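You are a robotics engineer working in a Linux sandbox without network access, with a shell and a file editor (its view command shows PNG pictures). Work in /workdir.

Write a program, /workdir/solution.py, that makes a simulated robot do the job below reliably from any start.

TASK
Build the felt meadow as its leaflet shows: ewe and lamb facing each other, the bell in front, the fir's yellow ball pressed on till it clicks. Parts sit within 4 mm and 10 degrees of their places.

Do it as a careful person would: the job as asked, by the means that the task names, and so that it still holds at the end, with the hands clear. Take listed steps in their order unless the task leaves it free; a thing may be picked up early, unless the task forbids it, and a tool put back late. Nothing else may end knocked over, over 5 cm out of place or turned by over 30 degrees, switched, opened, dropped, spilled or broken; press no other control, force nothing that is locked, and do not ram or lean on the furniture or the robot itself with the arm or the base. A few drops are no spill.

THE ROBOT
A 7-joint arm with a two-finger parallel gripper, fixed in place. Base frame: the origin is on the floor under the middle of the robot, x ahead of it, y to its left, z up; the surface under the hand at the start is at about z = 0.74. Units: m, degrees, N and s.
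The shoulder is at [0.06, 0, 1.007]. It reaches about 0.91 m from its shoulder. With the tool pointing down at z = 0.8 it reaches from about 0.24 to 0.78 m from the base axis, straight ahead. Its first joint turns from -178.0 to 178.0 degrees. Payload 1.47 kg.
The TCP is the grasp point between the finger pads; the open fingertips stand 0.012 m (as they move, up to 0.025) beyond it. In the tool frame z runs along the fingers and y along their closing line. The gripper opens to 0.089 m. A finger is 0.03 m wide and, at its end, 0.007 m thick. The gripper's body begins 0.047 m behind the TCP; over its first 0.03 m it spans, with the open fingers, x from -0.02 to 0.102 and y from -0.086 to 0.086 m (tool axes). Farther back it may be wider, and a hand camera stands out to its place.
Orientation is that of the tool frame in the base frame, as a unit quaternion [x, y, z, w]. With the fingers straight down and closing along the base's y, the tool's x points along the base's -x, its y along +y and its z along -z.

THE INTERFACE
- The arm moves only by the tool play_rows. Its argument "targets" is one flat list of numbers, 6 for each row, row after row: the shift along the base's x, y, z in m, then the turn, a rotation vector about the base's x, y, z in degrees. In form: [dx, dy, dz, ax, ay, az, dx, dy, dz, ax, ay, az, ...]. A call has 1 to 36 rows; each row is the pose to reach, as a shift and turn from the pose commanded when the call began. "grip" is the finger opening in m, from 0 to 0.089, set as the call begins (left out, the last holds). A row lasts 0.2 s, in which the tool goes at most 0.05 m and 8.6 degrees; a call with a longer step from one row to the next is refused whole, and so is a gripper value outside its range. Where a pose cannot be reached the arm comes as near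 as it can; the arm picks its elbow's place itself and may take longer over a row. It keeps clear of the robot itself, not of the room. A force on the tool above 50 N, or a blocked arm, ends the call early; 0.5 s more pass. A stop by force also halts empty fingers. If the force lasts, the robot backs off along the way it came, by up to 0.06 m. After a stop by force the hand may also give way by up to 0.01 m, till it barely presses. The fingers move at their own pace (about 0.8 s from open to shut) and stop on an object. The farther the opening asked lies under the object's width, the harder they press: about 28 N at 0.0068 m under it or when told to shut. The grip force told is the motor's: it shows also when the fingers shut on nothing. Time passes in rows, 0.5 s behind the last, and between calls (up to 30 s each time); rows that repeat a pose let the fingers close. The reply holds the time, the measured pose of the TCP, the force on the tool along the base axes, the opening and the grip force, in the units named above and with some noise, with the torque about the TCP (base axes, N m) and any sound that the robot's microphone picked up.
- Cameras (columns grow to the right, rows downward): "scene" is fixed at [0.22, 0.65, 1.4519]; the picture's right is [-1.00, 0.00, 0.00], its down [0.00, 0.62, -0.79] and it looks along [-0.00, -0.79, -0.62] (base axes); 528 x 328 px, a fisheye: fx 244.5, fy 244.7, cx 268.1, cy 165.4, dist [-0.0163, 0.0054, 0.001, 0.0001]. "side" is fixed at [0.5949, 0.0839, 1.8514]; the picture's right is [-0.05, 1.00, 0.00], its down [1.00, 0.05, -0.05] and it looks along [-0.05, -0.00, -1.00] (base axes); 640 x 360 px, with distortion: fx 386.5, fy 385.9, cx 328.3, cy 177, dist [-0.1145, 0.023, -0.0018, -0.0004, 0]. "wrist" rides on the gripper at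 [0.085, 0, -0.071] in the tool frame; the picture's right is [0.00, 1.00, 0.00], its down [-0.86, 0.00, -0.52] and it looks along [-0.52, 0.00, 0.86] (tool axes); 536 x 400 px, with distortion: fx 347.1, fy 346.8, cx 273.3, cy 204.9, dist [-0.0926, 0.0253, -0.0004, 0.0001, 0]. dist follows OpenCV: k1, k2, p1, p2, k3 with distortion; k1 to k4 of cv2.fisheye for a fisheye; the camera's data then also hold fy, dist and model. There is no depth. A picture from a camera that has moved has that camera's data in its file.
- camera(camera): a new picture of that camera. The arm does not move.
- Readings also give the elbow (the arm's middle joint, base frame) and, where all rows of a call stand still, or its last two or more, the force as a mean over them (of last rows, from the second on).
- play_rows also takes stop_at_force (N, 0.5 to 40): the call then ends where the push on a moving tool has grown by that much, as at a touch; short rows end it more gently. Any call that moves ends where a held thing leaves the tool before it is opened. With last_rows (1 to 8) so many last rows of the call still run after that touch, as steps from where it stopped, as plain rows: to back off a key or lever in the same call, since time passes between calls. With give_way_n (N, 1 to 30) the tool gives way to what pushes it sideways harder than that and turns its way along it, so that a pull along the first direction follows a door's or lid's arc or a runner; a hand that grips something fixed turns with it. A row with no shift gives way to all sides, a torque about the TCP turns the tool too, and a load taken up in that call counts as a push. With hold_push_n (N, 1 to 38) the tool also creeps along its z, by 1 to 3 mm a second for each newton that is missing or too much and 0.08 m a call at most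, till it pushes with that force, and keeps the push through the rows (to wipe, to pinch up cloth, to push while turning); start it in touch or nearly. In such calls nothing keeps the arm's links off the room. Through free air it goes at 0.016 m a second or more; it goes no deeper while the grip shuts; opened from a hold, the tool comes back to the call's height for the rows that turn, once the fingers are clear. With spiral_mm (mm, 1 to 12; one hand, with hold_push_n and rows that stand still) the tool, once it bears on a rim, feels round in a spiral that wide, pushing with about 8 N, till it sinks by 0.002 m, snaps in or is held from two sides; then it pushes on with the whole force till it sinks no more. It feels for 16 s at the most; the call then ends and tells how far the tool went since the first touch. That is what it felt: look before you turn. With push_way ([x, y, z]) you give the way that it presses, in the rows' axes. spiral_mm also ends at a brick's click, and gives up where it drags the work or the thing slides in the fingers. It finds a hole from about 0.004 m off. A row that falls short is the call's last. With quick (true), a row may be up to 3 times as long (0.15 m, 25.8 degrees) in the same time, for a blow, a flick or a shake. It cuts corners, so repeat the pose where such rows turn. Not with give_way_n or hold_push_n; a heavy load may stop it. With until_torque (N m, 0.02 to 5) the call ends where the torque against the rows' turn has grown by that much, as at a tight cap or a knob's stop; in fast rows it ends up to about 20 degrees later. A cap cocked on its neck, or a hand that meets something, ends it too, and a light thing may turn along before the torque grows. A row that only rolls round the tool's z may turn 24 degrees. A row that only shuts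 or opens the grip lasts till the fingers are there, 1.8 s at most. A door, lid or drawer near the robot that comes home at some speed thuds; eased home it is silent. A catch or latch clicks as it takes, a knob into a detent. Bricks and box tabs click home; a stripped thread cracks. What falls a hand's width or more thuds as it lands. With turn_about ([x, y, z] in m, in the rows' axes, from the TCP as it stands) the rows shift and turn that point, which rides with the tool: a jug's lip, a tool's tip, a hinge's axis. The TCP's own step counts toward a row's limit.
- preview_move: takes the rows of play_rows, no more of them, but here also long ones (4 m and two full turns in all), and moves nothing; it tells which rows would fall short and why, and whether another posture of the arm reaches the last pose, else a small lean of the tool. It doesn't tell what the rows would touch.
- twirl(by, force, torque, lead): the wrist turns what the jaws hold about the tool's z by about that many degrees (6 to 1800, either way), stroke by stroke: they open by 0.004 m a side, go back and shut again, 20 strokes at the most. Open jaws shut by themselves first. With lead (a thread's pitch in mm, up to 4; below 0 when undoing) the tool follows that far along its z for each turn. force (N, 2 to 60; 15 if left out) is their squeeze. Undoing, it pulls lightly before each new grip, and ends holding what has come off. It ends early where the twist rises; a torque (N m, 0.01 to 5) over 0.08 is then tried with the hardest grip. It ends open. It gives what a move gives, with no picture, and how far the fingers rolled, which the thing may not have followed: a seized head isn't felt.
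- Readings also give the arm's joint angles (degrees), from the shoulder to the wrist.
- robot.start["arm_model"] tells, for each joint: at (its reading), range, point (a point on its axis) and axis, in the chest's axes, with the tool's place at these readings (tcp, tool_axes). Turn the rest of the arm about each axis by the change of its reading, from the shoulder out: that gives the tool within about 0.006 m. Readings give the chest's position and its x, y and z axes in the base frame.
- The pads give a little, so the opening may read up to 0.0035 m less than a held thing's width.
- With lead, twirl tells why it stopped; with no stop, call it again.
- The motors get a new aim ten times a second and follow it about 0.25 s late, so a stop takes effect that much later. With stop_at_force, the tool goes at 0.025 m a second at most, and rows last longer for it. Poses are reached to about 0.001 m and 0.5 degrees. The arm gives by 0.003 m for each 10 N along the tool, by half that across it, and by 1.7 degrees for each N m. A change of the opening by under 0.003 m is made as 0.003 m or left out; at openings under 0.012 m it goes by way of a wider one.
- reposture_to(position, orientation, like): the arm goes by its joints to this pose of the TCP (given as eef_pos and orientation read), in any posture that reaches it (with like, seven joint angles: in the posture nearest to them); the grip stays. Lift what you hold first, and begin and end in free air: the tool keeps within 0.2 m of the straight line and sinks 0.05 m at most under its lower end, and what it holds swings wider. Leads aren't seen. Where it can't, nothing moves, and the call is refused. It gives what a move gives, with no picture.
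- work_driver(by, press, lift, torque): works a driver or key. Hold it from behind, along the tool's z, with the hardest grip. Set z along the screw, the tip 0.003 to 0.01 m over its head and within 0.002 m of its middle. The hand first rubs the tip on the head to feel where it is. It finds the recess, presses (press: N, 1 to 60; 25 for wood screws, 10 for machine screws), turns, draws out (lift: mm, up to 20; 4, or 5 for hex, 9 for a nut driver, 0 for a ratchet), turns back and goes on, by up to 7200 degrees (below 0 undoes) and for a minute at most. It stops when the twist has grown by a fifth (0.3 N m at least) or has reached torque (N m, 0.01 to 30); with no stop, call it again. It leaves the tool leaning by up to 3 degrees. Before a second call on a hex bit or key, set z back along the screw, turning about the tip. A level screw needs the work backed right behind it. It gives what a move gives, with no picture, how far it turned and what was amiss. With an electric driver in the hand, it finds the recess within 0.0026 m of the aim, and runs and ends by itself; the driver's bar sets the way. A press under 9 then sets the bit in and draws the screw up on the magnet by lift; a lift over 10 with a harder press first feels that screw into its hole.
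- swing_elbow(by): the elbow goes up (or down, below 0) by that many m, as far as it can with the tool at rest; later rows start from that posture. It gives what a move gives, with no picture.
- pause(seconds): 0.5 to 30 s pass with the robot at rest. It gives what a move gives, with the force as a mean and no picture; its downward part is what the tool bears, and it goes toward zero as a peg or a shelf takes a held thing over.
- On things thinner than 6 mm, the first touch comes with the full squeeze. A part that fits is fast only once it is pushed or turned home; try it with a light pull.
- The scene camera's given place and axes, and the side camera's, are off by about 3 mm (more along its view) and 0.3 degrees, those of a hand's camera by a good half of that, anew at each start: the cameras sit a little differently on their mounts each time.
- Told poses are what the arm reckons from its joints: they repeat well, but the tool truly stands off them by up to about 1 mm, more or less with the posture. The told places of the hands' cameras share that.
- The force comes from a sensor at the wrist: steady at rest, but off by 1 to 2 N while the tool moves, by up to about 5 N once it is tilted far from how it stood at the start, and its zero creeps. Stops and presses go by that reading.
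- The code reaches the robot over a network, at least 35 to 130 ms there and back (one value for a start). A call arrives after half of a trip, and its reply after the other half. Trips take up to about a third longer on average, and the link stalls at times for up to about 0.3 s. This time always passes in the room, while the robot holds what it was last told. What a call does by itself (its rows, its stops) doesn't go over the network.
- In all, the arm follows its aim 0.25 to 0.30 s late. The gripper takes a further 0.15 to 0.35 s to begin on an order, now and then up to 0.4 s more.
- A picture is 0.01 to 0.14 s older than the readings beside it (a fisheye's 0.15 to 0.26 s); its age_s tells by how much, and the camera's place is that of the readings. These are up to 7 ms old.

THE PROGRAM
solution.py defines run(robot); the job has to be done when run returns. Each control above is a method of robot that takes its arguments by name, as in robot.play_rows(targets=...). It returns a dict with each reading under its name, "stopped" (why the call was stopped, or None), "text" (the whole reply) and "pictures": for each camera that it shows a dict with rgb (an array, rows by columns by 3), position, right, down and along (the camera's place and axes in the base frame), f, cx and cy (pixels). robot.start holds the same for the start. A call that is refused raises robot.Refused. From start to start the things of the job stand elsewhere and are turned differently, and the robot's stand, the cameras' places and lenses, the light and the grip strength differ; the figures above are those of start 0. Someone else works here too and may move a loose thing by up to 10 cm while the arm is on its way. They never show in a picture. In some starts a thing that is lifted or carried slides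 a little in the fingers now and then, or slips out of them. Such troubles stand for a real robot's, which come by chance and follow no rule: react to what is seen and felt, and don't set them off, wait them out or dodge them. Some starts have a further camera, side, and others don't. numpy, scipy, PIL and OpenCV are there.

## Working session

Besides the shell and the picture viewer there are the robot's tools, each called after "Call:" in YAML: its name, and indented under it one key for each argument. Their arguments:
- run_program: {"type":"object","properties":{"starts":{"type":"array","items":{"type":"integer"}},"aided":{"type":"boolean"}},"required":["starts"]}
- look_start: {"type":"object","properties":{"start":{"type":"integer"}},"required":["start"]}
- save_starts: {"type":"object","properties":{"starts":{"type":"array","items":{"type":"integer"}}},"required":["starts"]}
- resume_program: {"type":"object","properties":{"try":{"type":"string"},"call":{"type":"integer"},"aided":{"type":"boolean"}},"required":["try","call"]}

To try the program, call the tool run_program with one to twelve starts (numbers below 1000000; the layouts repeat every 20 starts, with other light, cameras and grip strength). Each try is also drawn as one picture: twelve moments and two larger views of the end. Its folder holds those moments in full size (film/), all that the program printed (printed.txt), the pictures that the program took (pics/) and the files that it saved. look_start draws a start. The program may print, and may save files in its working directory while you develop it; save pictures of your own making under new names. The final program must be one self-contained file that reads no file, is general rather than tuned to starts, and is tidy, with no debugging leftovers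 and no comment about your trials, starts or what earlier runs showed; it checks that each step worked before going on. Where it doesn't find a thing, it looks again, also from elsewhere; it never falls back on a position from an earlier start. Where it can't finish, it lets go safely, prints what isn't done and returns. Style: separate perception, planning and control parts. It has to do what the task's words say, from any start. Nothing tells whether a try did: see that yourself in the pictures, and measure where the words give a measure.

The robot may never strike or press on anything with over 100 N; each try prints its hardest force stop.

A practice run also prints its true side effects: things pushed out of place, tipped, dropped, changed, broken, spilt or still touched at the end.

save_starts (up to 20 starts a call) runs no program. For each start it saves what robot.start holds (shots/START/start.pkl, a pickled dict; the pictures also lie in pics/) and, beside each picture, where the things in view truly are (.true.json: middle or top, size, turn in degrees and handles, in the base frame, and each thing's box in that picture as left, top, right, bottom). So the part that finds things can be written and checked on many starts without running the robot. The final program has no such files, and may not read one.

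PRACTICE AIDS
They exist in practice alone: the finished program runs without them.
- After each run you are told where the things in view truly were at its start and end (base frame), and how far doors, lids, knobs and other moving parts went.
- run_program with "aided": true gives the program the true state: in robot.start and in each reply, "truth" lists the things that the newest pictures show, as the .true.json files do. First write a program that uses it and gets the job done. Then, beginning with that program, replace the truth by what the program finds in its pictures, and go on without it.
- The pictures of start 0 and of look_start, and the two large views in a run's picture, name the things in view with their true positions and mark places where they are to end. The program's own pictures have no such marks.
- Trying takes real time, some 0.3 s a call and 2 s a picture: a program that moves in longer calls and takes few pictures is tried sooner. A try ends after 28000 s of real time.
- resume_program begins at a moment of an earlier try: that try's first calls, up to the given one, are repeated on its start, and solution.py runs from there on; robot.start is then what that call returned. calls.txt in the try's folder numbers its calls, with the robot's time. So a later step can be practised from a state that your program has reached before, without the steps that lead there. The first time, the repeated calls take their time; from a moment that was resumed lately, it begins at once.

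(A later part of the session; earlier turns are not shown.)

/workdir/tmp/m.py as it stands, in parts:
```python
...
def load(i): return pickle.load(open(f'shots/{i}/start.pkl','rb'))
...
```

View /workdir/tmp/all_side.png

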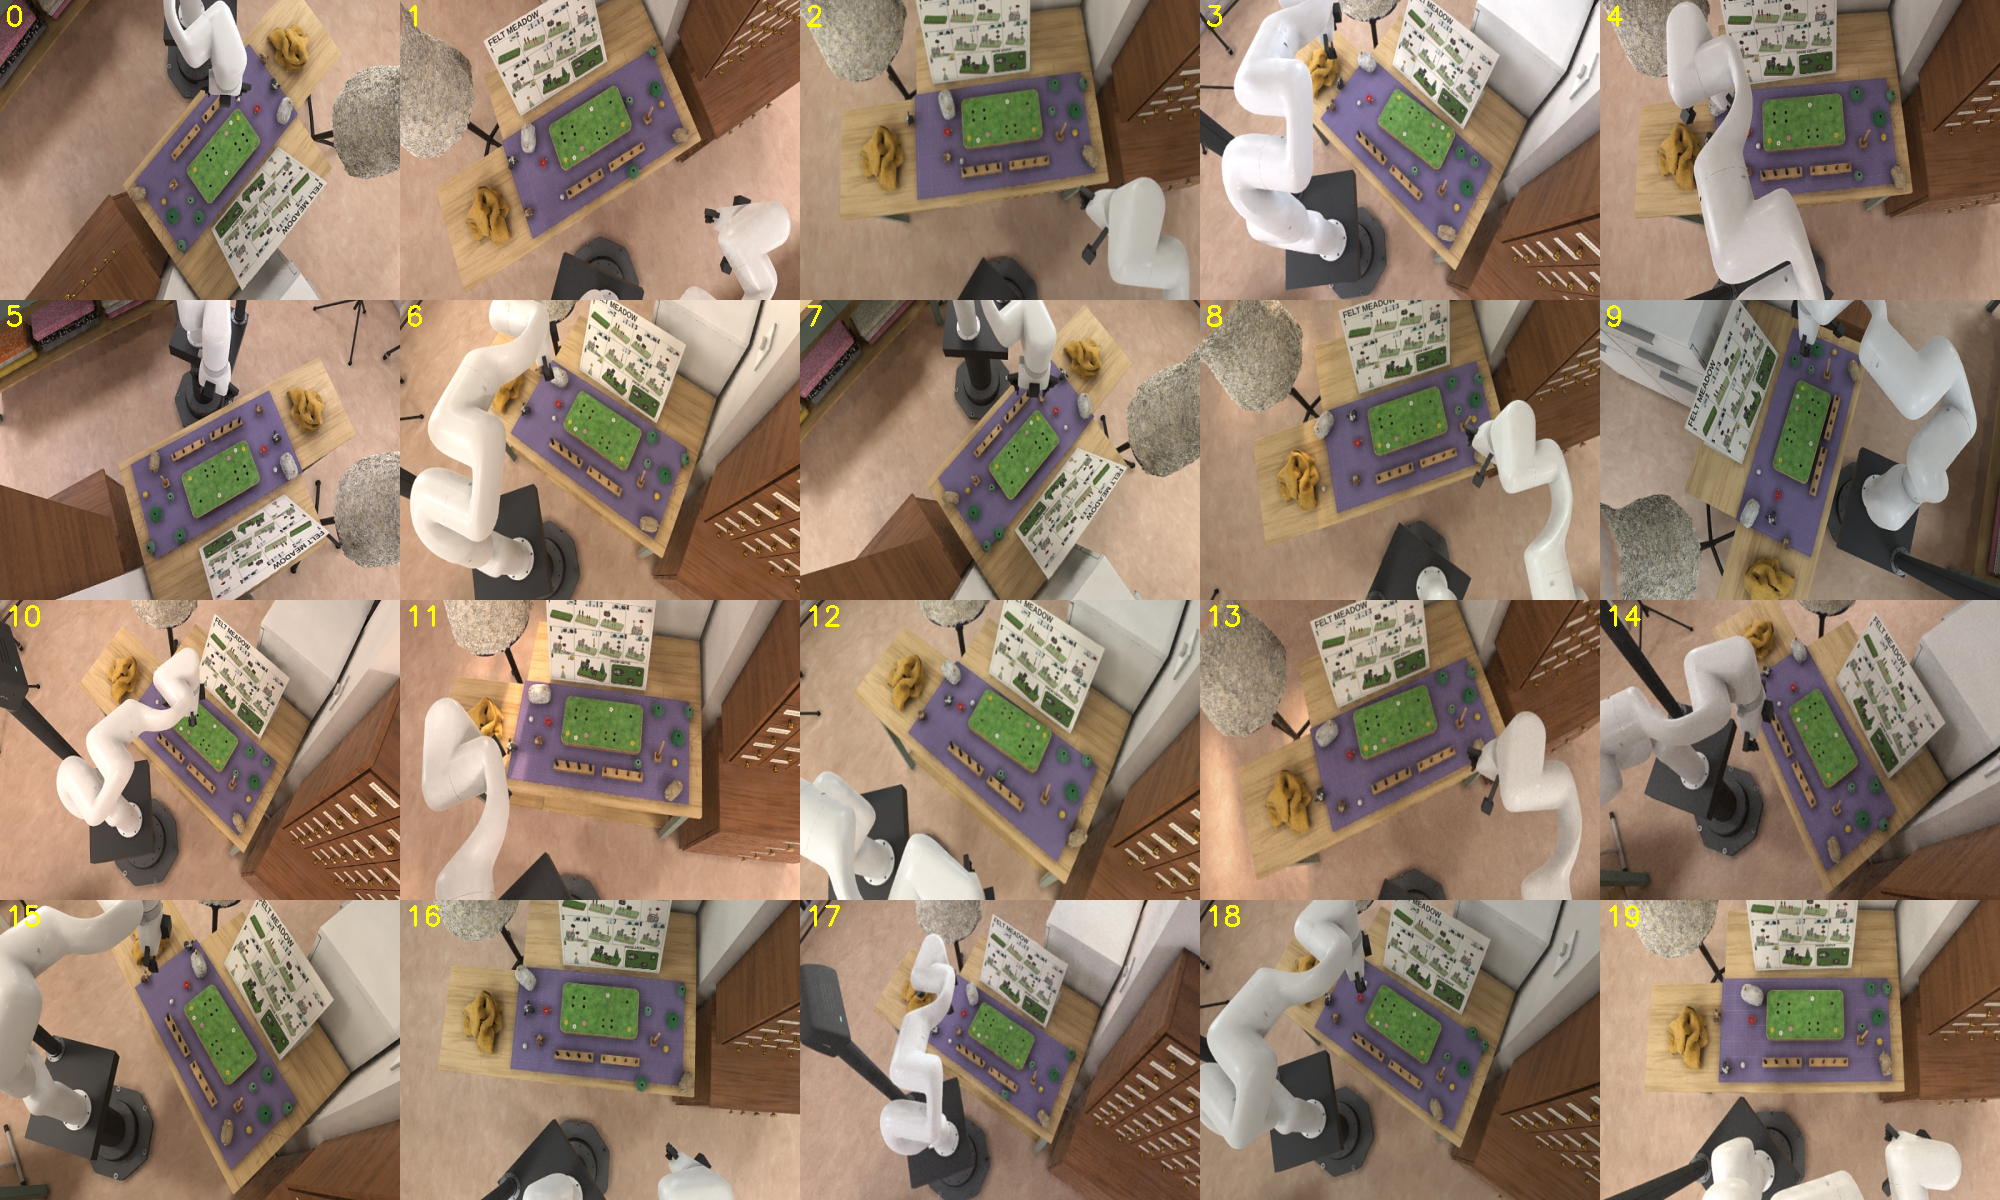

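View /workdir/tmp/all_wrist.png

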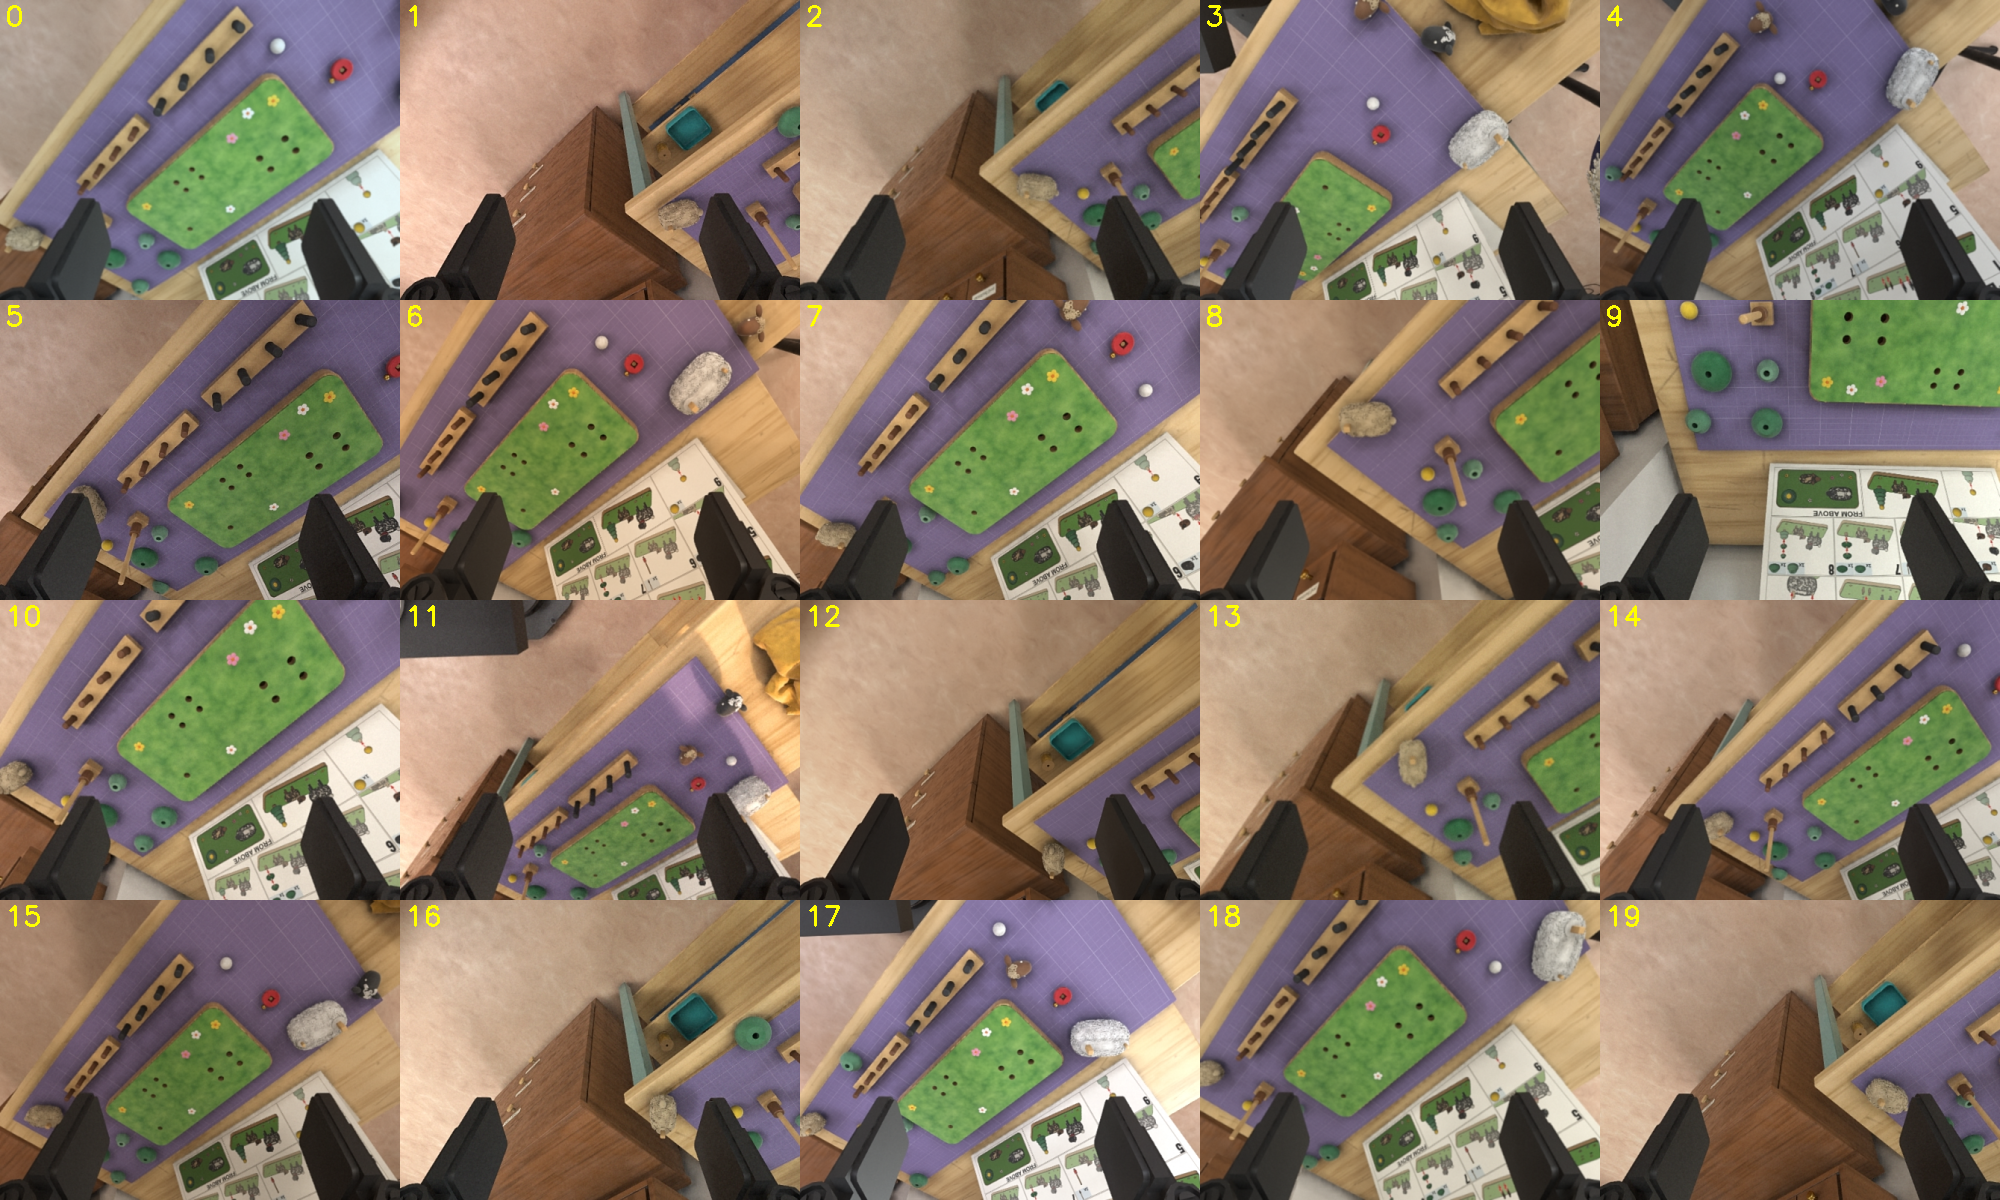

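View /workdir/tmp/s0_side.png

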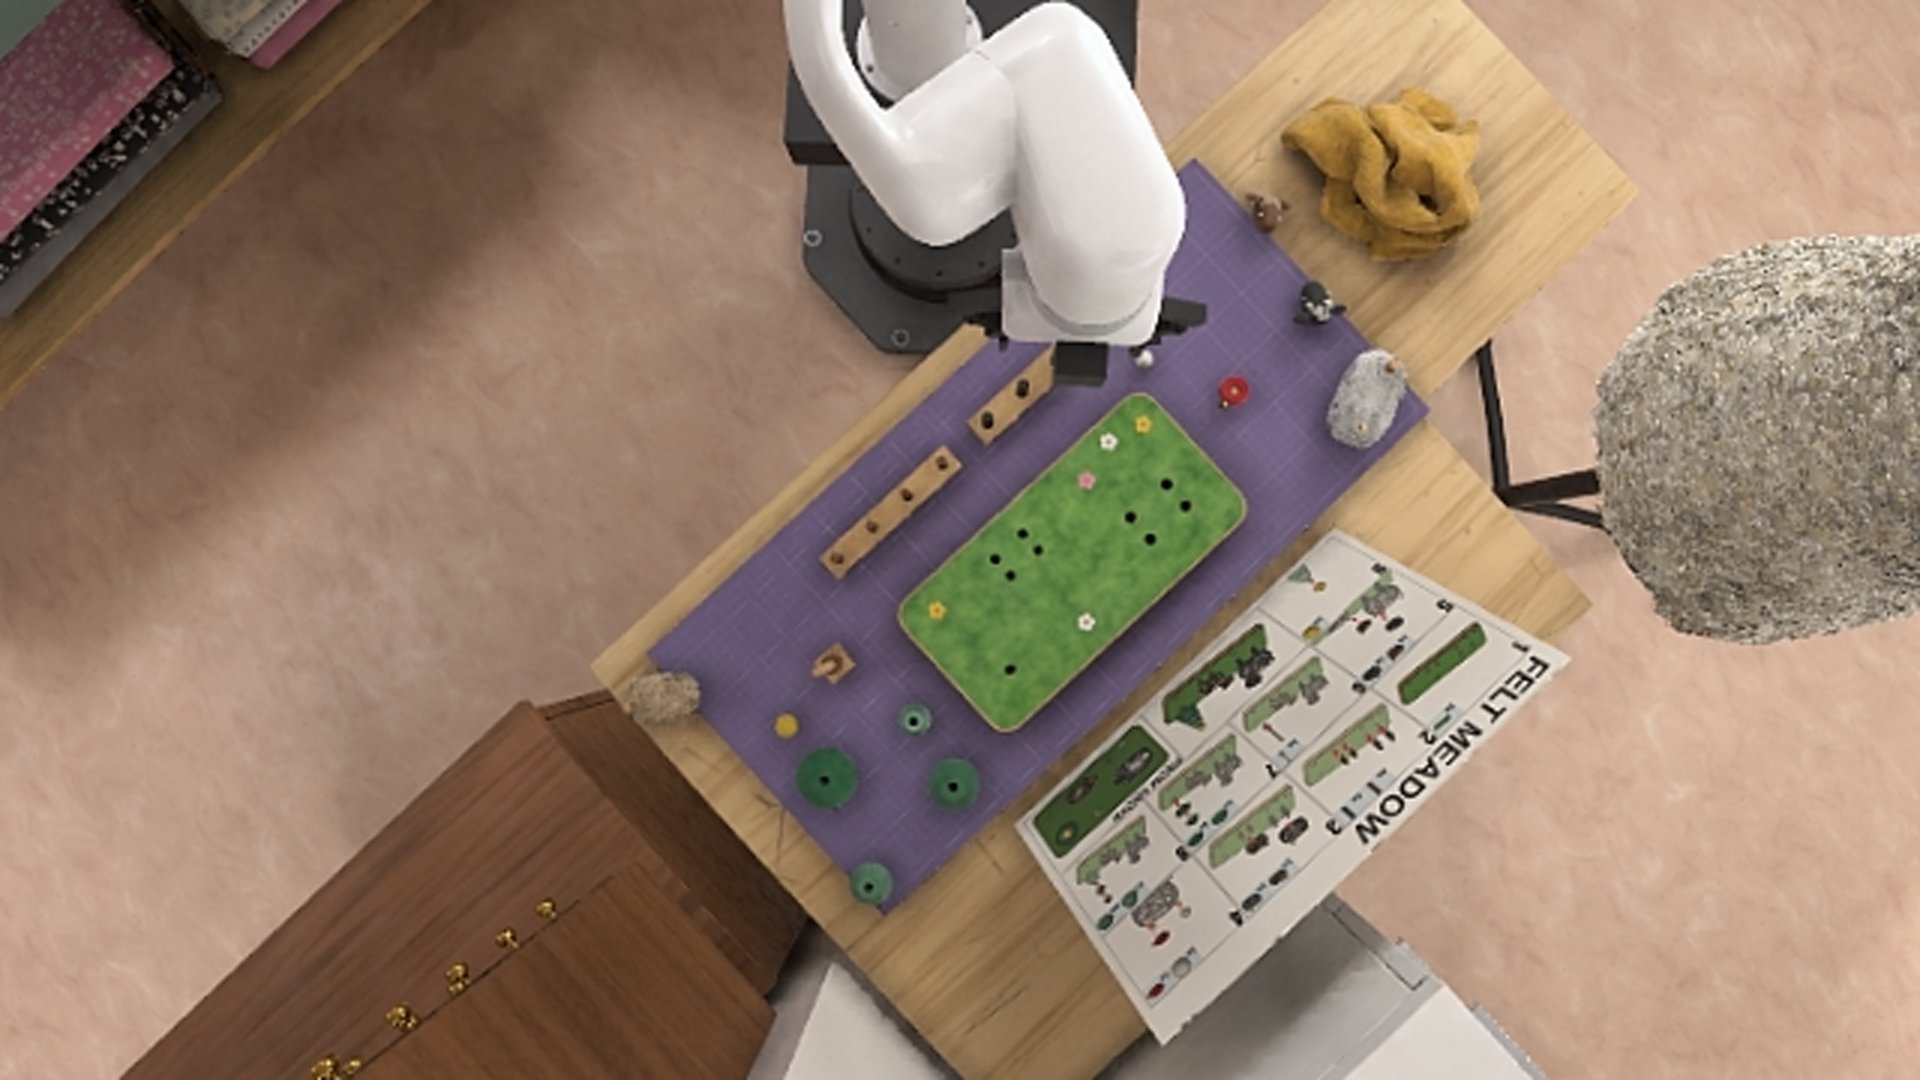

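```bash
cd /workdir; cat > tmp/t.py <<'E'
import json, numpy as np
for i in range(20):
    T={}
    for c in ('scene','side','wrist'):
        j=json.load(open(f'shots/{i}/pics/000_{c}.true.json'))
        cnt={}
        for t in j['things']:
            k=(t['name'],tuple(t['centre']))
            T[k]=t
    s=[t for t in T.values() if t['name']=='meadow slab'][0]
    a=np.radians(s['yaw']); R=np.array([[np.cos(a),np.sin(a)],[-np.sin(a),np.cos(a)]])
    print('---',i,s['centre'],s['yaw'],s['size'],'base in slab',(R@(-np.array(s['centre'][:2]))).round(3))
    for t in T.values():
        if t is s: continue
        p=R@(np.array(t['centre'][:2])-s['centre'][:2])
        if 'leg' in t['name'] and i>1 and False: continue
        print(f"  {t['name']:14s} rel {p[0]:7.3f} {p[1]:7.3f} z {t['centre'][2]-s['foot_top_z'][0]:.3f} r {np.hypot(*t['centre'][:2]):.3f} size {t['size']} yaw {(t['yaw']-s['yaw']+180)%360-180} tilt {t['tilt']}", {k:v for k,v in t.items() if k not in('name','centre','size','yaw','tilt','foot_top_z','box')} or '')
E
python3 tmp/t.py > tmp/t.txt; head -60 tmp/t.txt; grep -- --- tmp/t.txt; cut -c1-16 tmp/t.txt | grep -v -- --- | sort | uniq -c
```

```text
--- 0 [0.566, 0.17, 0.761] -45.0 [0.314, 0.154, 0.024] base in slab [-0.28 -0.52]
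  black leg      rel  -0.161  -0.150 z 0.030 r 0.389 size [0.011, 0.011, 0.052] yaw 0.0 tilt 0 
  black leg      rel  -0.117  -0.150 z 0.030 r 0.405 size [0.011, 0.011, 0.052] yaw 0.0 tilt 0 
  black leg      rel  -0.073  -0.151 z 0.030 r 0.424 size [0.011, 0.011, 0.052] yaw 0.0 tilt 0 
  black leg      rel  -0.029  -0.151 z 0.030 r 0.447 size [0.011, 0.011, 0.052] yaw 0.0 tilt 0 
  ewe body       rel  -0.310   0.076 z 0.036 r 0.597 size [0.09, 0.053, 0.072] yaw -158.0 tilt 0 
  ewe head       rel  -0.342  -0.025 z 0.014 r 0.499 size [0.044, 0.055, 0.028] yaw -119.0 tilt 0 
  bell collar    rel  -0.221  -0.014 z 0.011 r 0.510 size [0.033, 0.024, 0.008] yaw 10.0 tilt 0 
  tail pompom    rel  -0.182  -0.095 z 0.008 r 0.436 size [0.018, 0.018, 0.015] yaw -68.0 tilt 0 
  brown leg      rel   0.029  -0.151 z 0.025 r 0.482 size [0.009, 0.009, 0.042] yaw 0.0 tilt 0 
  brown leg      rel   0.073  -0.151 z 0.025 r 0.511 size [0.009, 0.009, 0.042] yaw 0.0 tilt 0 
  brown leg      rel   0.117  -0.151 z 0.025 r 0.542 size [0.009, 0.009, 0.042] yaw 0.0 tilt 0 
  brown leg      rel   0.161  -0.151 z 0.025 r 0.575 size [0.009, 0.009, 0.042] yaw 0.0 tilt 0 
  lamb body      rel   0.371  -0.164 z 0.024 r 0.742 size [0.075, 0.04, 0.052] yaw -34.0 tilt 13 
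  lamb head      rel  -0.368  -0.120 z 0.010 r 0.411 size [0.038, 0.051, 0.024] yaw 46.0 tilt 24 
  fir trunk      rel   0.230  -0.080 z 0.067 r 0.674 size [0.018, 0.018, 0.127] yaw 0.0 tilt 0 
--- 1 [0.566, 0.241, 0.761] -45.0 [0.314, 0.154, 0.024] base in slab [-0.23  -0.571]
  black leg      rel  -0.161  -0.151 z 0.030 r 0.426 size [0.011, 0.011, 0.052] yaw 0.0 tilt 0 
  black leg      rel  -0.117  -0.151 z 0.030 r 0.435 size [0.011, 0.011, 0.052] yaw 0.0 tilt 0 
  black leg      rel  -0.073  -0.151 z 0.030 r 0.448 size [0.011, 0.011, 0.052] yaw 0.0 tilt 0 
  black leg      rel  -0.029  -0.151 z 0.030 r 0.466 size [0.011, 0.011, 0.052] yaw 0.0 tilt 0 
  ewe body       rel  -0.246   0.079 z 0.036 r 0.650 size [0.09, 0.053, 0.072] yaw 67.0 tilt 0 
  ewe head       rel  -0.343   0.039 z 0.014 r 0.620 size [0.044, 0.055, 0.028] yaw -134.0 tilt 0 
  bell collar    rel  -0.220  -0.015 z 0.011 r 0.556 size [0.033, 0.024, 0.008] yaw 10.0 tilt 0 
  tail pompom    rel  -0.197  -0.146 z 0.008 r 0.426 size [0.018, 0.018, 0.015] yaw -166.0 tilt 0 
  brown leg      rel   0.117  -0.151 z 0.025 r 0.544 size [0.009, 0.009, 0.042] yaw 0.0 tilt 0 
  brown leg      rel   0.161  -0.151 z 0.025 r 0.573 size [0.009, 0.009, 0.042] yaw 0.0 tilt 0 
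  lamb body      rel   0.330  -0.190 z 0.026 r 0.677 size [0.075, 0.04, 0.052] yaw -23.0 tilt 0 
  lamb head      rel  -0.337  -0.132 z 0.012 r 0.452 size [0.038, 0.051, 0.024] yaw 1.0 tilt 0 
  fir trunk      rel   0.231  -0.081 z 0.067 r 0.672 size [0.018, 0.018, 0.127] yaw 0.0 tilt 0 
  largest fir tier rel   0.310  -0.006 z 0.010 r 0.781 size [0.058, 0.055, 0.02] yaw 0.0 tilt 0 
  large fir tier rel   0.100  -0.202 z 0.010 r 0.495 size [0.049, 0.047, 0.02] yaw -7.0 tilt 0 
--- 2 [0.53, 0.417, 0.761] -45.0 [0.314, 0.154, 0.024] base in slab [-0.08 -0.67]
  black leg      rel  -0.161  -0.150 z 0.030 r 0.526 size [0.011, 0.011, 0.052] yaw 0.0 tilt 0 
  black leg      rel  -0.117  -0.150 z 0.030 r 0.521 size [0.011, 0.011, 0.052] yaw 0.0 tilt 0 
  black leg      rel  -0.073  -0.149 z 0.030 r 0.520 size [0.011, 0.011, 0.052] yaw 0.0 tilt 0 
  black leg      rel  -0.029  -0.149 z 0.030 r 0.523 size [0.011, 0.011, 0.052] yaw 0.0 tilt 0 
  ewe body       rel  -0.218   0.069 z 0.036 r 0.751 size [0.09, 0.053, 0.072] yaw -75.0 tilt 0 
  ewe head       rel  -0.380   0.042 z 0.011 r 0.772 size [0.044, 0.055, 0.028] yaw -176.0 tilt 62 
  bell collar    rel  -0.221  -0.014 z 0.011 r 0.670 size [0.033, 0.024, 0.008] yaw 10.0 tilt 0 
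  tail pompom    rel  -0.172  -0.112 z 0.008 r 0.565 size [0.018, 0.018, 0.015] yaw -8.0 tilt 0 
  brown leg      rel   0.029  -0.149 z 0.025 r 0.532 size [0.009, 0.009, 0.042] yaw 0.0 tilt 0 
  brown leg      rel   0.073  -0.149 z 0.025 r 0.542 size [0.009, 0.009, 0.042] yaw 0.0 tilt 0 
  brown leg      rel   0.117  -0.149 z 0.025 r 0.556 size [0.009, 0.009, 0.042] yaw 0.0 tilt 0 
  brown leg      rel   0.161  -0.150 z 0.025 r 0.573 size [0.009, 0.009, 0.042] yaw 0.0 tilt 0 
  lamb body      rel   0.341  -0.157 z 0.026 r 0.663 size [0.075, 0.04, 0.052] yaw -56.0 tilt 0 
  lamb head      rel  -0.231  -0.097 z 0.012 r 0.592 size [0.038, 0.051, 0.024] yaw -177.0 tilt 0 
  fir trunk      rel   0.230  -0.080 z 0.067 r 0.666 size [0.018, 0.018, 0.127] yaw 0.0 tilt 0 
--- 3 [0.456, 0.318, 0.761] 140.0 [0.314, 0.154, 0.024] base in slab [0.145 0.537]
  black leg      rel   0.194   0.161 z 0.030 r 0.379 size [0.011, 0.011, 0.052] yaw 175.0 tilt 0 
  black leg      rel   0.150   0.165 z 0.030 r 0.372 size [0.011, 0.011, 0.052] yaw 175.0 tilt 0 
  black leg      rel   0.106   0.169 z 0.030 r 0.370 size [0.011, 0.011, 0.052] yaw 175.0 tilt 0 
  black leg      rel   0.062   0.172 z 0.030 r 0.374 size [0.011, 0.011, 0.052] yaw 175.0 tilt 0 
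  ewe body       rel   0.336  -0.091 z 0.036 r 0.656 size [0.09, 0.053, 0.072] yaw 1.0 tilt 0 
  ewe head       rel   0.399   0.047 z 0.010 r 0.551 size [0.044, 0.055, 0.028] yaw 116.0 tilt 51 
  bell collar    rel   0.241   0.021 z 0.011 r 0.525 size [0.033, 0.024, 0.008] yaw -175.0 tilt 0 
  tail pompom    rel   0.275   0.058 z 0.008 r 0.496 size [0.018, 0.018, 0.015] yaw 18.0 tilt 0 
  brown leg      rel   0.004   0.177 z 0.025 r 0.386 size [0.009, 0.009, 0.042] yaw 175.0 tilt 0 
  brown leg      rel  -0.040   0.181 z 0.025 r 0.401 size [0.009, 0.009, 0.042] yaw 175.0 tilt 0 
  brown leg      rel  -0.084   0.185 z 0.025 r 0.419 size [0.009, 0.009, 0.042] yaw 175.0 tilt 0 
--- 0 [0.566, 0.17, 0.761] -45.0 [0.314, 0.154, 0.024] base in slab [-0.28 -0.52]
--- 1 [0.566, 0.241, 0.761] -45.0 [0.314, 0.154, 0.024] base in slab [-0.23  -0.571]
--- 2 [0.53, 0.417, 0.761] -45.0 [0.314, 0.154, 0.024] base in slab [-0.08 -0.67]
--- 3 [0.456, 0.318, 0.761] 140.0 [0.314, 0.154, 0.024] base in slab [0.145 0.537]
--- 4 [0.46, 0.276, 0.761] -45.0 [0.314, 0.154, 0.024] base in slab [-0.13 -0.52]
--- 5 [0.566, 0.311, 0.761] -45.0 [0.314, 0.154, 0.024] base in slab [-0.18 -0.62]
--- 6 [0.495, 0.311, 0.761] -45.0 [0.314, 0.154, 0.024] base in slab [-0.13 -0.57]
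--- 7 [0.566, 0.311, 0.761] -45.0 [0.314, 0.154, 0.024] base in slab [-0.18 -0.62]
--- 8 [0.459, 0.347, 0.761] -45.0 [0.314, 0.154, 0.024] base in slab [-0.079 -0.57 ]
--- 9 [0.429, -0.088, 0.761] 89.0 [0.314, 0.154, 0.024] base in slab [0.08 0.43]
--- 10 [0.46, 0.276, 0.761] -45.0 [0.314, 0.154, 0.024] base in slab [-0.13 -0.52]
--- 11 [0.566, 0.382, 0.761] -45.0 [0.314, 0.154, 0.024] base in slab [-0.13 -0.67]
--- 12 [0.621, 0.3, 0.761] 138.0 [0.314, 0.154, 0.024] base in slab [0.261 0.638]
--- 13 [0.602, 0.374, 0.761] -48.0 [0.314, 0.154, 0.024] base in slab [-0.125 -0.698]
--- 14 [0.566, 0.241, 0.761] -45.0 [0.314, 0.154, 0.024] base in slab [-0.23  -0.571]
--- 15 [0.59, 0.349, 0.761] -44.0 [0.314, 0.154, 0.024] base in slab [-0.182 -0.661]
--- 16 [0.53, 0.347, 0.761] -45.0 [0.314, 0.154, 0.024] base in slab [-0.129 -0.62 ]
--- 17 [0.424, 0.311, 0.761] -45.0 [0.314, 0.154, 0.024] base in slab [-0.08 -0.52]
--- 18 [0.53, 0.205, 0.761] -45.0 [0.314, 0.154, 0.024] base in slab [-0.23 -0.52]
--- 19 [0.53, 0.205, 0.761] -45.0 [0.314, 0.154, 0.024] base in slab [-0.23 -0.52]
     20   bell collar   
     80   black leg     
     72   brown leg     
     20   ewe body      
     20   ewe head      
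     20   fir trunk     
     20   lamb body     
     20   lamb head     
      3   large fir tier
      4   largest fir ti
      1   small fir tier
     20   tail pompom   
```

Call:
look_start:
  start: 9

```text
time: 0.0
eef_pos: [0.4581, -0.2564, 1.0597]
orientation: [0.001, 1.0, 0.001, -0.001]
force: [0.0, 0.0, 0.0]
wrist_torque: [0.0, 0.0, 0.0]
grip_width: 0.0888
gripper_force: 0.0
joint angles: [-31.8, -1.1, -0.9, 102.9, 0.0, 78.3, 147.3]
elbow: [0.099, -0.026, 1.3012]
chest position: [0.0, -0.0, 1.0071]
chest axes: [[1.0, -0.0002, 0.0], [0.0002, 1.0, 0.0], [0.0, 0.0, 1.0]]
pictures: runs/002_start9/pics/000_scene.png, runs/002_start9/pics/000_wrist.png, runs/002_start9/pics/000_side.png
```

```bash
cd /workdir; sed -n 60,400p tmp/t.txt | grep -v leg | cut -c1-130
```

```text
  lamb body      rel  -0.287   0.227 z 0.026 r 0.532 size [0.075, 0.04, 0.052] yaw 20.0 tilt 0 
  lamb head      rel   0.372   0.140 z 0.012 r 0.457 size [0.038, 0.051, 0.024] yaw 178.0 tilt 0 
  fir trunk      rel  -0.202   0.126 z 0.067 r 0.538 size [0.018, 0.018, 0.127] yaw 175.0 tilt 0 
--- 4 [0.46, 0.276, 0.761] -45.0 [0.314, 0.154, 0.024] base in slab [-0.13 -0.52]
  ewe body       rel  -0.332   0.083 z 0.036 r 0.636 size [0.09, 0.053, 0.072] yaw 26.0 tilt 0 
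  ewe head       rel  -0.380  -0.022 z 0.007 r 0.558 size [0.044, 0.055, 0.028] yaw 86.0 tilt 48 
  bell collar    rel  -0.221  -0.014 z 0.011 r 0.514 size [0.033, 0.024, 0.008] yaw 10.0 tilt 0 
  tail pompom    rel  -0.182  -0.058 z 0.008 r 0.465 size [0.018, 0.018, 0.015] yaw 37.0 tilt 0 
  lamb body      rel   0.355  -0.198 z 0.026 r 0.582 size [0.075, 0.04, 0.052] yaw 111.0 tilt 0 
  lamb head      rel  -0.223  -0.134 z 0.012 r 0.397 size [0.038, 0.051, 0.024] yaw -15.0 tilt 0 
  fir trunk      rel   0.230  -0.080 z 0.067 r 0.569 size [0.018, 0.018, 0.127] yaw 0.0 tilt 0 
--- 5 [0.566, 0.311, 0.761] -45.0 [0.314, 0.154, 0.024] base in slab [-0.18 -0.62]
  ewe body       rel  -0.296   0.087 z 0.036 r 0.717 size [0.09, 0.053, 0.072] yaw 92.0 tilt 0 
  ewe head       rel  -0.299  -0.025 z 0.014 r 0.607 size [0.044, 0.055, 0.028] yaw 151.0 tilt 0 
  bell collar    rel  -0.221  -0.014 z 0.011 r 0.607 size [0.033, 0.024, 0.008] yaw 10.0 tilt 0 
  tail pompom    rel  -0.241   0.070 z 0.008 r 0.693 size [0.018, 0.018, 0.015] yaw 67.0 tilt 0 
  lamb body      rel   0.249  -0.170 z 0.026 r 0.622 size [0.075, 0.04, 0.052] yaw 62.0 tilt 0 
  lamb head      rel  -0.274  -0.153 z 0.012 r 0.477 size [0.038, 0.051, 0.024] yaw 168.0 tilt 0 
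  fir trunk      rel   0.230  -0.080 z 0.067 r 0.678 size [0.018, 0.018, 0.127] yaw 0.0 tilt 0 
--- 6 [0.495, 0.311, 0.761] -45.0 [0.314, 0.154, 0.024] base in slab [-0.13 -0.57]
  ewe body       rel  -0.275   0.070 z 0.036 r 0.656 size [0.09, 0.053, 0.072] yaw 8.0 tilt 0 
  ewe head       rel  -0.339  -0.107 z 0.014 r 0.508 size [0.044, 0.055, 0.028] yaw 31.0 tilt 0 
  bell collar    rel  -0.221  -0.014 z 0.011 r 0.563 size [0.033, 0.024, 0.008] yaw 10.0 tilt 0 
  tail pompom    rel  -0.212  -0.068 z 0.008 r 0.509 size [0.018, 0.018, 0.015] yaw 49.0 tilt 0 
  lamb body      rel   0.321  -0.181 z 0.026 r 0.596 size [0.075, 0.04, 0.052] yaw -159.0 tilt 0 
  lamb head      rel  -0.377   0.062 z 0.008 r 0.678 size [0.038, 0.051, 0.024] yaw -27.0 tilt 17 
  fir trunk      rel   0.230  -0.080 z 0.067 r 0.608 size [0.018, 0.018, 0.127] yaw 0.0 tilt 0 
--- 7 [0.566, 0.311, 0.761] -45.0 [0.314, 0.154, 0.024] base in slab [-0.18 -0.62]
  ewe body       rel  -0.338   0.068 z 0.036 r 0.706 size [0.09, 0.053, 0.072] yaw -122.0 tilt 0 
  ewe head       rel  -0.348  -0.091 z 0.014 r 0.556 size [0.044, 0.055, 0.028] yaw 5.0 tilt 0 
  bell collar    rel  -0.221  -0.014 z 0.011 r 0.607 size [0.033, 0.024, 0.008] yaw 10.0 tilt 0 
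  tail pompom    rel  -0.216   0.062 z 0.008 r 0.683 size [0.018, 0.018, 0.015] yaw -109.0 tilt 0 
  lamb body      rel   0.356  -0.115 z 0.026 r 0.737 size [0.075, 0.04, 0.052] yaw 133.0 tilt 0 
  lamb head      rel  -0.208  -0.092 z 0.012 r 0.529 size [0.038, 0.051, 0.024] yaw 179.0 tilt 0 
  fir trunk      rel   0.230  -0.080 z 0.067 r 0.678 size [0.018, 0.018, 0.127] yaw 0.0 tilt 0 
--- 8 [0.459, 0.347, 0.761] -45.0 [0.314, 0.154, 0.024] base in slab [-0.079 -0.57 ]
  ewe body       rel  -0.349   0.077 z 0.036 r 0.701 size [0.09, 0.053, 0.072] yaw -144.0 tilt 0 
  ewe head       rel  -0.221   0.078 z 0.014 r 0.663 size [0.044, 0.055, 0.028] yaw 55.0 tilt 0 
  bell collar    rel  -0.219  -0.014 z 0.011 r 0.573 size [0.033, 0.024, 0.008] yaw 10.0 tilt 0 
  tail pompom    rel  -0.397  -0.120 z -0.001 r 0.551 size [0.018, 0.018, 0.015] yaw 83.0 tilt 94 
  lamb body      rel   0.273  -0.197 z 0.026 r 0.513 size [0.075, 0.04, 0.052] yaw -44.0 tilt 0 
  lamb head      rel  -0.256  -0.133 z 0.012 r 0.471 size [0.038, 0.051, 0.024] yaw -74.0 tilt 0 
  fir trunk      rel   0.231  -0.080 z 0.067 r 0.580 size [0.018, 0.018, 0.127] yaw 0.0 tilt 0 
--- 9 [0.429, -0.088, 0.761] 89.0 [0.314, 0.154, 0.024] base in slab [0.08 0.43]
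  ewe body       rel   0.326  -0.108 z 0.036 r 0.592 size [0.09, 0.053, 0.072] yaw 168.0 tilt 0 
  ewe head       rel   0.304  -0.019 z 0.014 r 0.502 size [0.044, 0.055, 0.028] yaw 169.0 tilt 0 
  bell collar    rel   0.228  -0.023 z 0.011 r 0.477 size [0.033, 0.024, 0.008] yaw -169.0 tilt 0 
  tail pompom    rel   0.191  -0.128 z 0.008 r 0.569 size [0.018, 0.018, 0.015] yaw 129.0 tilt 0 
  lamb body      rel  -0.278   0.148 z 0.026 r 0.456 size [0.075, 0.04, 0.052] yaw -137.0 tilt 0 
  lamb head      rel   0.361   0.064 z 0.012 r 0.461 size [0.038, 0.051, 0.024] yaw 29.0 tilt 0 
  fir trunk      rel  -0.223   0.035 z 0.067 r 0.498 size [0.018, 0.018, 0.127] yaw -179.0 tilt 0 
  largest fir tier rel  -0.301  -0.041 z 0.010 r 0.607 size [0.058, 0.055, 0.02] yaw -179.0 tilt 0 
--- 10 [0.46, 0.276, 0.761] -45.0 [0.314, 0.154, 0.024] base in slab [-0.13 -0.52]
  ewe body       rel  -0.322   0.050 z 0.036 r 0.602 size [0.09, 0.053, 0.072] yaw -174.0 tilt 0 
  ewe head       rel  -0.347  -0.128 z 0.014 r 0.448 size [0.044, 0.055, 0.028] yaw -28.0 tilt 0 
  bell collar    rel  -0.221  -0.014 z 0.011 r 0.514 size [0.033, 0.024, 0.008] yaw 10.0 tilt 0 
  tail pompom    rel  -0.276  -0.042 z 0.008 r 0.500 size [0.018, 0.018, 0.015] yaw 173.0 tilt 0 
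  lamb body      rel   0.332  -0.173 z 0.026 r 0.579 size [0.075, 0.04, 0.052] yaw -17.0 tilt 0 
  lamb head      rel  -0.272  -0.132 z 0.012 r 0.414 size [0.038, 0.051, 0.024] yaw -157.0 tilt 0 
  fir trunk      rel   0.230  -0.080 z 0.067 r 0.569 size [0.018, 0.018, 0.127] yaw 0.0 tilt 0 
--- 11 [0.566, 0.382, 0.761] -45.0 [0.314, 0.154, 0.024] base in slab [-0.13 -0.67]
  ewe body       rel  -0.276   0.069 z 0.036 r 0.754 size [0.09, 0.053, 0.072] yaw 8.0 tilt 0 
  ewe head       rel  -0.354  -0.116 z 0.014 r 0.598 size [0.044, 0.055, 0.028] yaw 5.0 tilt 0 
  bell collar    rel  -0.221  -0.014 z 0.011 r 0.662 size [0.033, 0.024, 0.008] yaw 10.0 tilt 0 
  tail pompom    rel  -0.300  -0.011 z 0.008 r 0.681 size [0.018, 0.018, 0.015] yaw 69.0 tilt 0 
  lamb body      rel   0.291  -0.181 z 0.026 r 0.646 size [0.075, 0.04, 0.052] yaw 43.0 tilt 0 
  lamb head      rel  -0.248  -0.084 z 0.012 r 0.598 size [0.038, 0.051, 0.024] yaw 23.0 tilt 0 
  fir trunk      rel   0.230  -0.080 z 0.067 r 0.691 size [0.018, 0.018, 0.127] yaw 0.0 tilt 0 
--- 12 [0.621, 0.3, 0.761] 138.0 [0.314, 0.154, 0.024] base in slab [0.261 0.638]
  ewe body       rel   0.329  -0.050 z 0.036 r 0.692 size [0.09, 0.053, 0.072] yaw 169.0 tilt 0 
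  ewe head       rel   0.283   0.044 z 0.014 r 0.595 size [0.044, 0.055, 0.028] yaw -13.0 tilt 0 
  bell collar    rel   0.220   0.034 z 0.011 r 0.606 size [0.033, 0.024, 0.008] yaw -173.0 tilt 0 
  tail pompom    rel   0.188  -0.006 z 0.008 r 0.648 size [0.018, 0.018, 0.015] yaw 173.0 tilt 0 
  lamb body      rel  -0.383   0.170 z 0.021 r 0.796 size [0.075, 0.04, 0.052] yaw -127.0 tilt 19 
  lamb head      rel   0.349   0.146 z 0.012 r 0.500 size [0.038, 0.051, 0.024] yaw -16.0 tilt 0 
  fir trunk      rel  -0.227   0.123 z 0.067 r 0.709 size [0.018, 0.018, 0.127] yaw 177.0 tilt 0 
--- 13 [0.602, 0.374, 0.761] -48.0 [0.314, 0.154, 0.024] base in slab [-0.125 -0.698]
  ewe body       rel  -0.274   0.044 z 0.036 r 0.756 size [0.09, 0.053, 0.072] yaw 21.0 tilt 0 
  ewe head       rel  -0.348  -0.127 z 0.005 r 0.613 size [0.044, 0.055, 0.028] yaw 95.0 tilt 0 
  bell collar    rel  -0.199  -0.045 z 0.011 r 0.657 size [0.033, 0.024, 0.008] yaw 13.0 tilt 0 
  tail pompom    rel  -0.204  -0.196 z 0.008 r 0.508 size [0.018, 0.018, 0.015] yaw 3.0 tilt 0 
  lamb body      rel   0.289  -0.192 z 0.026 r 0.654 size [0.075, 0.04, 0.052] yaw -128.0 tilt 0 
  lamb head      rel  -0.273  -0.187 z 0.012 r 0.532 size [0.038, 0.051, 0.024] yaw 75.0 tilt 0 
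  fir trunk      rel   0.253  -0.087 z 0.067 r 0.718 size [0.018, 0.018, 0.127] yaw 3.0 tilt 0 
--- 14 [0.566, 0.241, 0.761] -45.0 [0.314, 0.154, 0.024] base in slab [-0.23  -0.571]
  ewe body       rel  -0.337   0.079 z 0.036 r 0.659 size [0.09, 0.053, 0.072] yaw 179.0 tilt 0 
  ewe head       rel  -0.344  -0.093 z 0.014 r 0.492 size [0.044, 0.055, 0.028] yaw 179.0 tilt 0 
  bell collar    rel  -0.220  -0.015 z 0.011 r 0.556 size [0.033, 0.024, 0.008] yaw 10.0 tilt 0 
  tail pompom    rel  -0.202  -0.100 z 0.008 r 0.471 size [0.018, 0.018, 0.015] yaw -63.0 tilt 0 
  lamb body      rel   0.326  -0.153 z 0.026 r 0.695 size [0.075, 0.04, 0.052] yaw 167.0 tilt 0 
  lamb head      rel  -0.296  -0.169 z 0.012 r 0.407 size [0.038, 0.051, 0.024] yaw -178.0 tilt 0 
  fir trunk      rel   0.231  -0.081 z 0.067 r 0.672 size [0.018, 0.018, 0.127] yaw 0.0 tilt 0 
--- 15 [0.59, 0.349, 0.761] -44.0 [0.314, 0.154, 0.024] base in slab [-0.182 -0.661]
  ewe body       rel  -0.250   0.069 z 0.036 r 0.733 size [0.09, 0.053, 0.072] yaw 169.0 tilt 0 
  ewe head       rel  -0.350   0.078 z 0.014 r 0.757 size [0.044, 0.055, 0.028] yaw -150.0 tilt 0 
  bell collar    rel  -0.220  -0.014 z 0.011 r 0.648 size [0.033, 0.024, 0.008] yaw 10.0 tilt 0 
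  tail pompom    rel  -0.212  -0.103 z 0.008 r 0.559 size [0.018, 0.018, 0.015] yaw 41.0 tilt 0 
  lamb body      rel   0.267  -0.162 z 0.026 r 0.672 size [0.075, 0.04, 0.052] yaw 132.0 tilt 0 
  lamb head      rel  -0.355  -0.155 z 0.012 r 0.535 size [0.038, 0.051, 0.024] yaw -97.0 tilt 0 
  fir trunk      rel   0.230  -0.080 z 0.067 r 0.712 size [0.018, 0.018, 0.127] yaw 0.0 tilt 0 
--- 16 [0.53, 0.347, 0.761] -45.0 [0.314, 0.154, 0.024] base in slab [-0.129 -0.62 ]
  ewe body       rel  -0.323   0.083 z 0.036 r 0.729 size [0.09, 0.053, 0.072] yaw 148.0 tilt 0 
  ewe head       rel  -0.296  -0.017 z 0.014 r 0.626 size [0.044, 0.055, 0.028] yaw -12.0 tilt 0 
  bell collar    rel  -0.220  -0.015 z 0.011 r 0.612 size [0.033, 0.024, 0.008] yaw 10.0 tilt 0 
  tail pompom    rel  -0.304  -0.134 z 0.008 r 0.516 size [0.018, 0.018, 0.015] yaw -125.0 tilt 0 
  lamb body      rel   0.370  -0.200 z 0.024 r 0.652 size [0.075, 0.04, 0.052] yaw 55.0 tilt 15 
  lamb head      rel  -0.242  -0.115 z 0.012 r 0.518 size [0.038, 0.051, 0.024] yaw -91.0 tilt 0 
  fir trunk      rel   0.230  -0.080 z 0.067 r 0.649 size [0.018, 0.018, 0.127] yaw 0.0 tilt 0 
  largest fir tier rel   0.310  -0.005 z 0.010 r 0.756 size [0.058, 0.055, 0.02] yaw 0.0 tilt 0 
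  large fir tier rel   0.190  -0.215 z 0.009 r 0.516 size [0.049, 0.047, 0.02] yaw -120.0 tilt 20 
  small fir tier rel   0.346   0.098 z 0.010 r 0.861 size [0.04, 0.038, 0.02] yaw -46.0 tilt 0 
--- 17 [0.424, 0.311, 0.761] -45.0 [0.314, 0.154, 0.024] base in slab [-0.08 -0.52]
  ewe body       rel  -0.226   0.078 z 0.036 r 0.616 size [0.09, 0.053, 0.072] yaw -43.0 tilt 0 
  ewe head       rel  -0.317  -0.151 z 0.014 r 0.439 size [0.044, 0.055, 0.028] yaw 158.0 tilt 0 
  bell collar    rel  -0.221  -0.014 z 0.011 r 0.525 size [0.033, 0.024, 0.008] yaw 10.0 tilt 0 
  tail pompom    rel  -0.223  -0.152 z 0.008 r 0.394 size [0.018, 0.018, 0.015] yaw -5.0 tilt 0 
  lamb body      rel   0.344  -0.186 z 0.026 r 0.540 size [0.075, 0.04, 0.052] yaw 156.0 tilt 0 
  lamb head      rel  -0.205  -0.093 z 0.012 r 0.444 size [0.038, 0.051, 0.024] yaw 151.0 tilt 0 
  fir trunk      rel   0.230  -0.080 z 0.067 r 0.538 size [0.018, 0.018, 0.127] yaw 0.0 tilt 0 
--- 18 [0.53, 0.205, 0.761] -45.0 [0.314, 0.154, 0.024] base in slab [-0.23 -0.52]
  ewe body       rel  -0.313   0.078 z 0.036 r 0.604 size [0.09, 0.053, 0.072] yaw -135.0 tilt 0 
  ewe head       rel  -0.351  -0.098 z 0.014 r 0.439 size [0.044, 0.055, 0.028] yaw -90.0 tilt 0 
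  bell collar    rel  -0.221  -0.014 z 0.011 r 0.506 size [0.033, 0.024, 0.008] yaw 10.0 tilt 0 
  tail pompom    rel  -0.234   0.047 z 0.008 r 0.567 size [0.018, 0.018, 0.015] yaw -164.0 tilt 0 
  lamb body      rel   0.264  -0.184 z 0.026 r 0.598 size [0.075, 0.04, 0.052] yaw -32.0 tilt 0 
  lamb head      rel  -0.278  -0.138 z 0.012 r 0.385 size [0.038, 0.051, 0.024] yaw -45.0 tilt 0 
  fir trunk      rel   0.230  -0.080 z 0.067 r 0.636 size [0.018, 0.018, 0.127] yaw 0.0 tilt 0 
--- 19 [0.53, 0.205, 0.761] -45.0 [0.314, 0.154, 0.024] base in slab [-0.23 -0.52]
  ewe body       rel  -0.221   0.063 z 0.036 r 0.583 size [0.09, 0.053, 0.072] yaw 163.0 tilt 0 
  ewe head       rel  -0.325  -0.165 z 0.014 r 0.367 size [0.044, 0.055, 0.028] yaw 108.0 tilt 0 
  bell collar    rel  -0.221  -0.014 z 0.011 r 0.506 size [0.033, 0.024, 0.008] yaw 10.0 tilt 0 
  tail pompom    rel  -0.257  -0.157 z 0.008 r 0.364 size [0.018, 0.018, 0.015] yaw 25.0 tilt 0 
  lamb body      rel   0.328  -0.154 z 0.026 r 0.667 size [0.075, 0.04, 0.052] yaw -75.0 tilt 0 
  lamb head      rel  -0.375  -0.004 z 0.008 r 0.536 size [0.038, 0.051, 0.024] yaw -141.0 tilt 18 
  fir trunk      rel   0.230  -0.080 z 0.067 r 0.636 size [0.018, 0.018, 0.127] yaw 0.0 tilt 0 
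  largest fir tier rel   0.310  -0.004 z 0.010 r 0.746 size [0.058, 0.055, 0.02] yaw 0.0 tilt 0 
  large fir tier rel   0.283   0.092 z 0.010 r 0.798 size [0.049, 0.047, 0.02] yaw 17.0 tilt 0 
```

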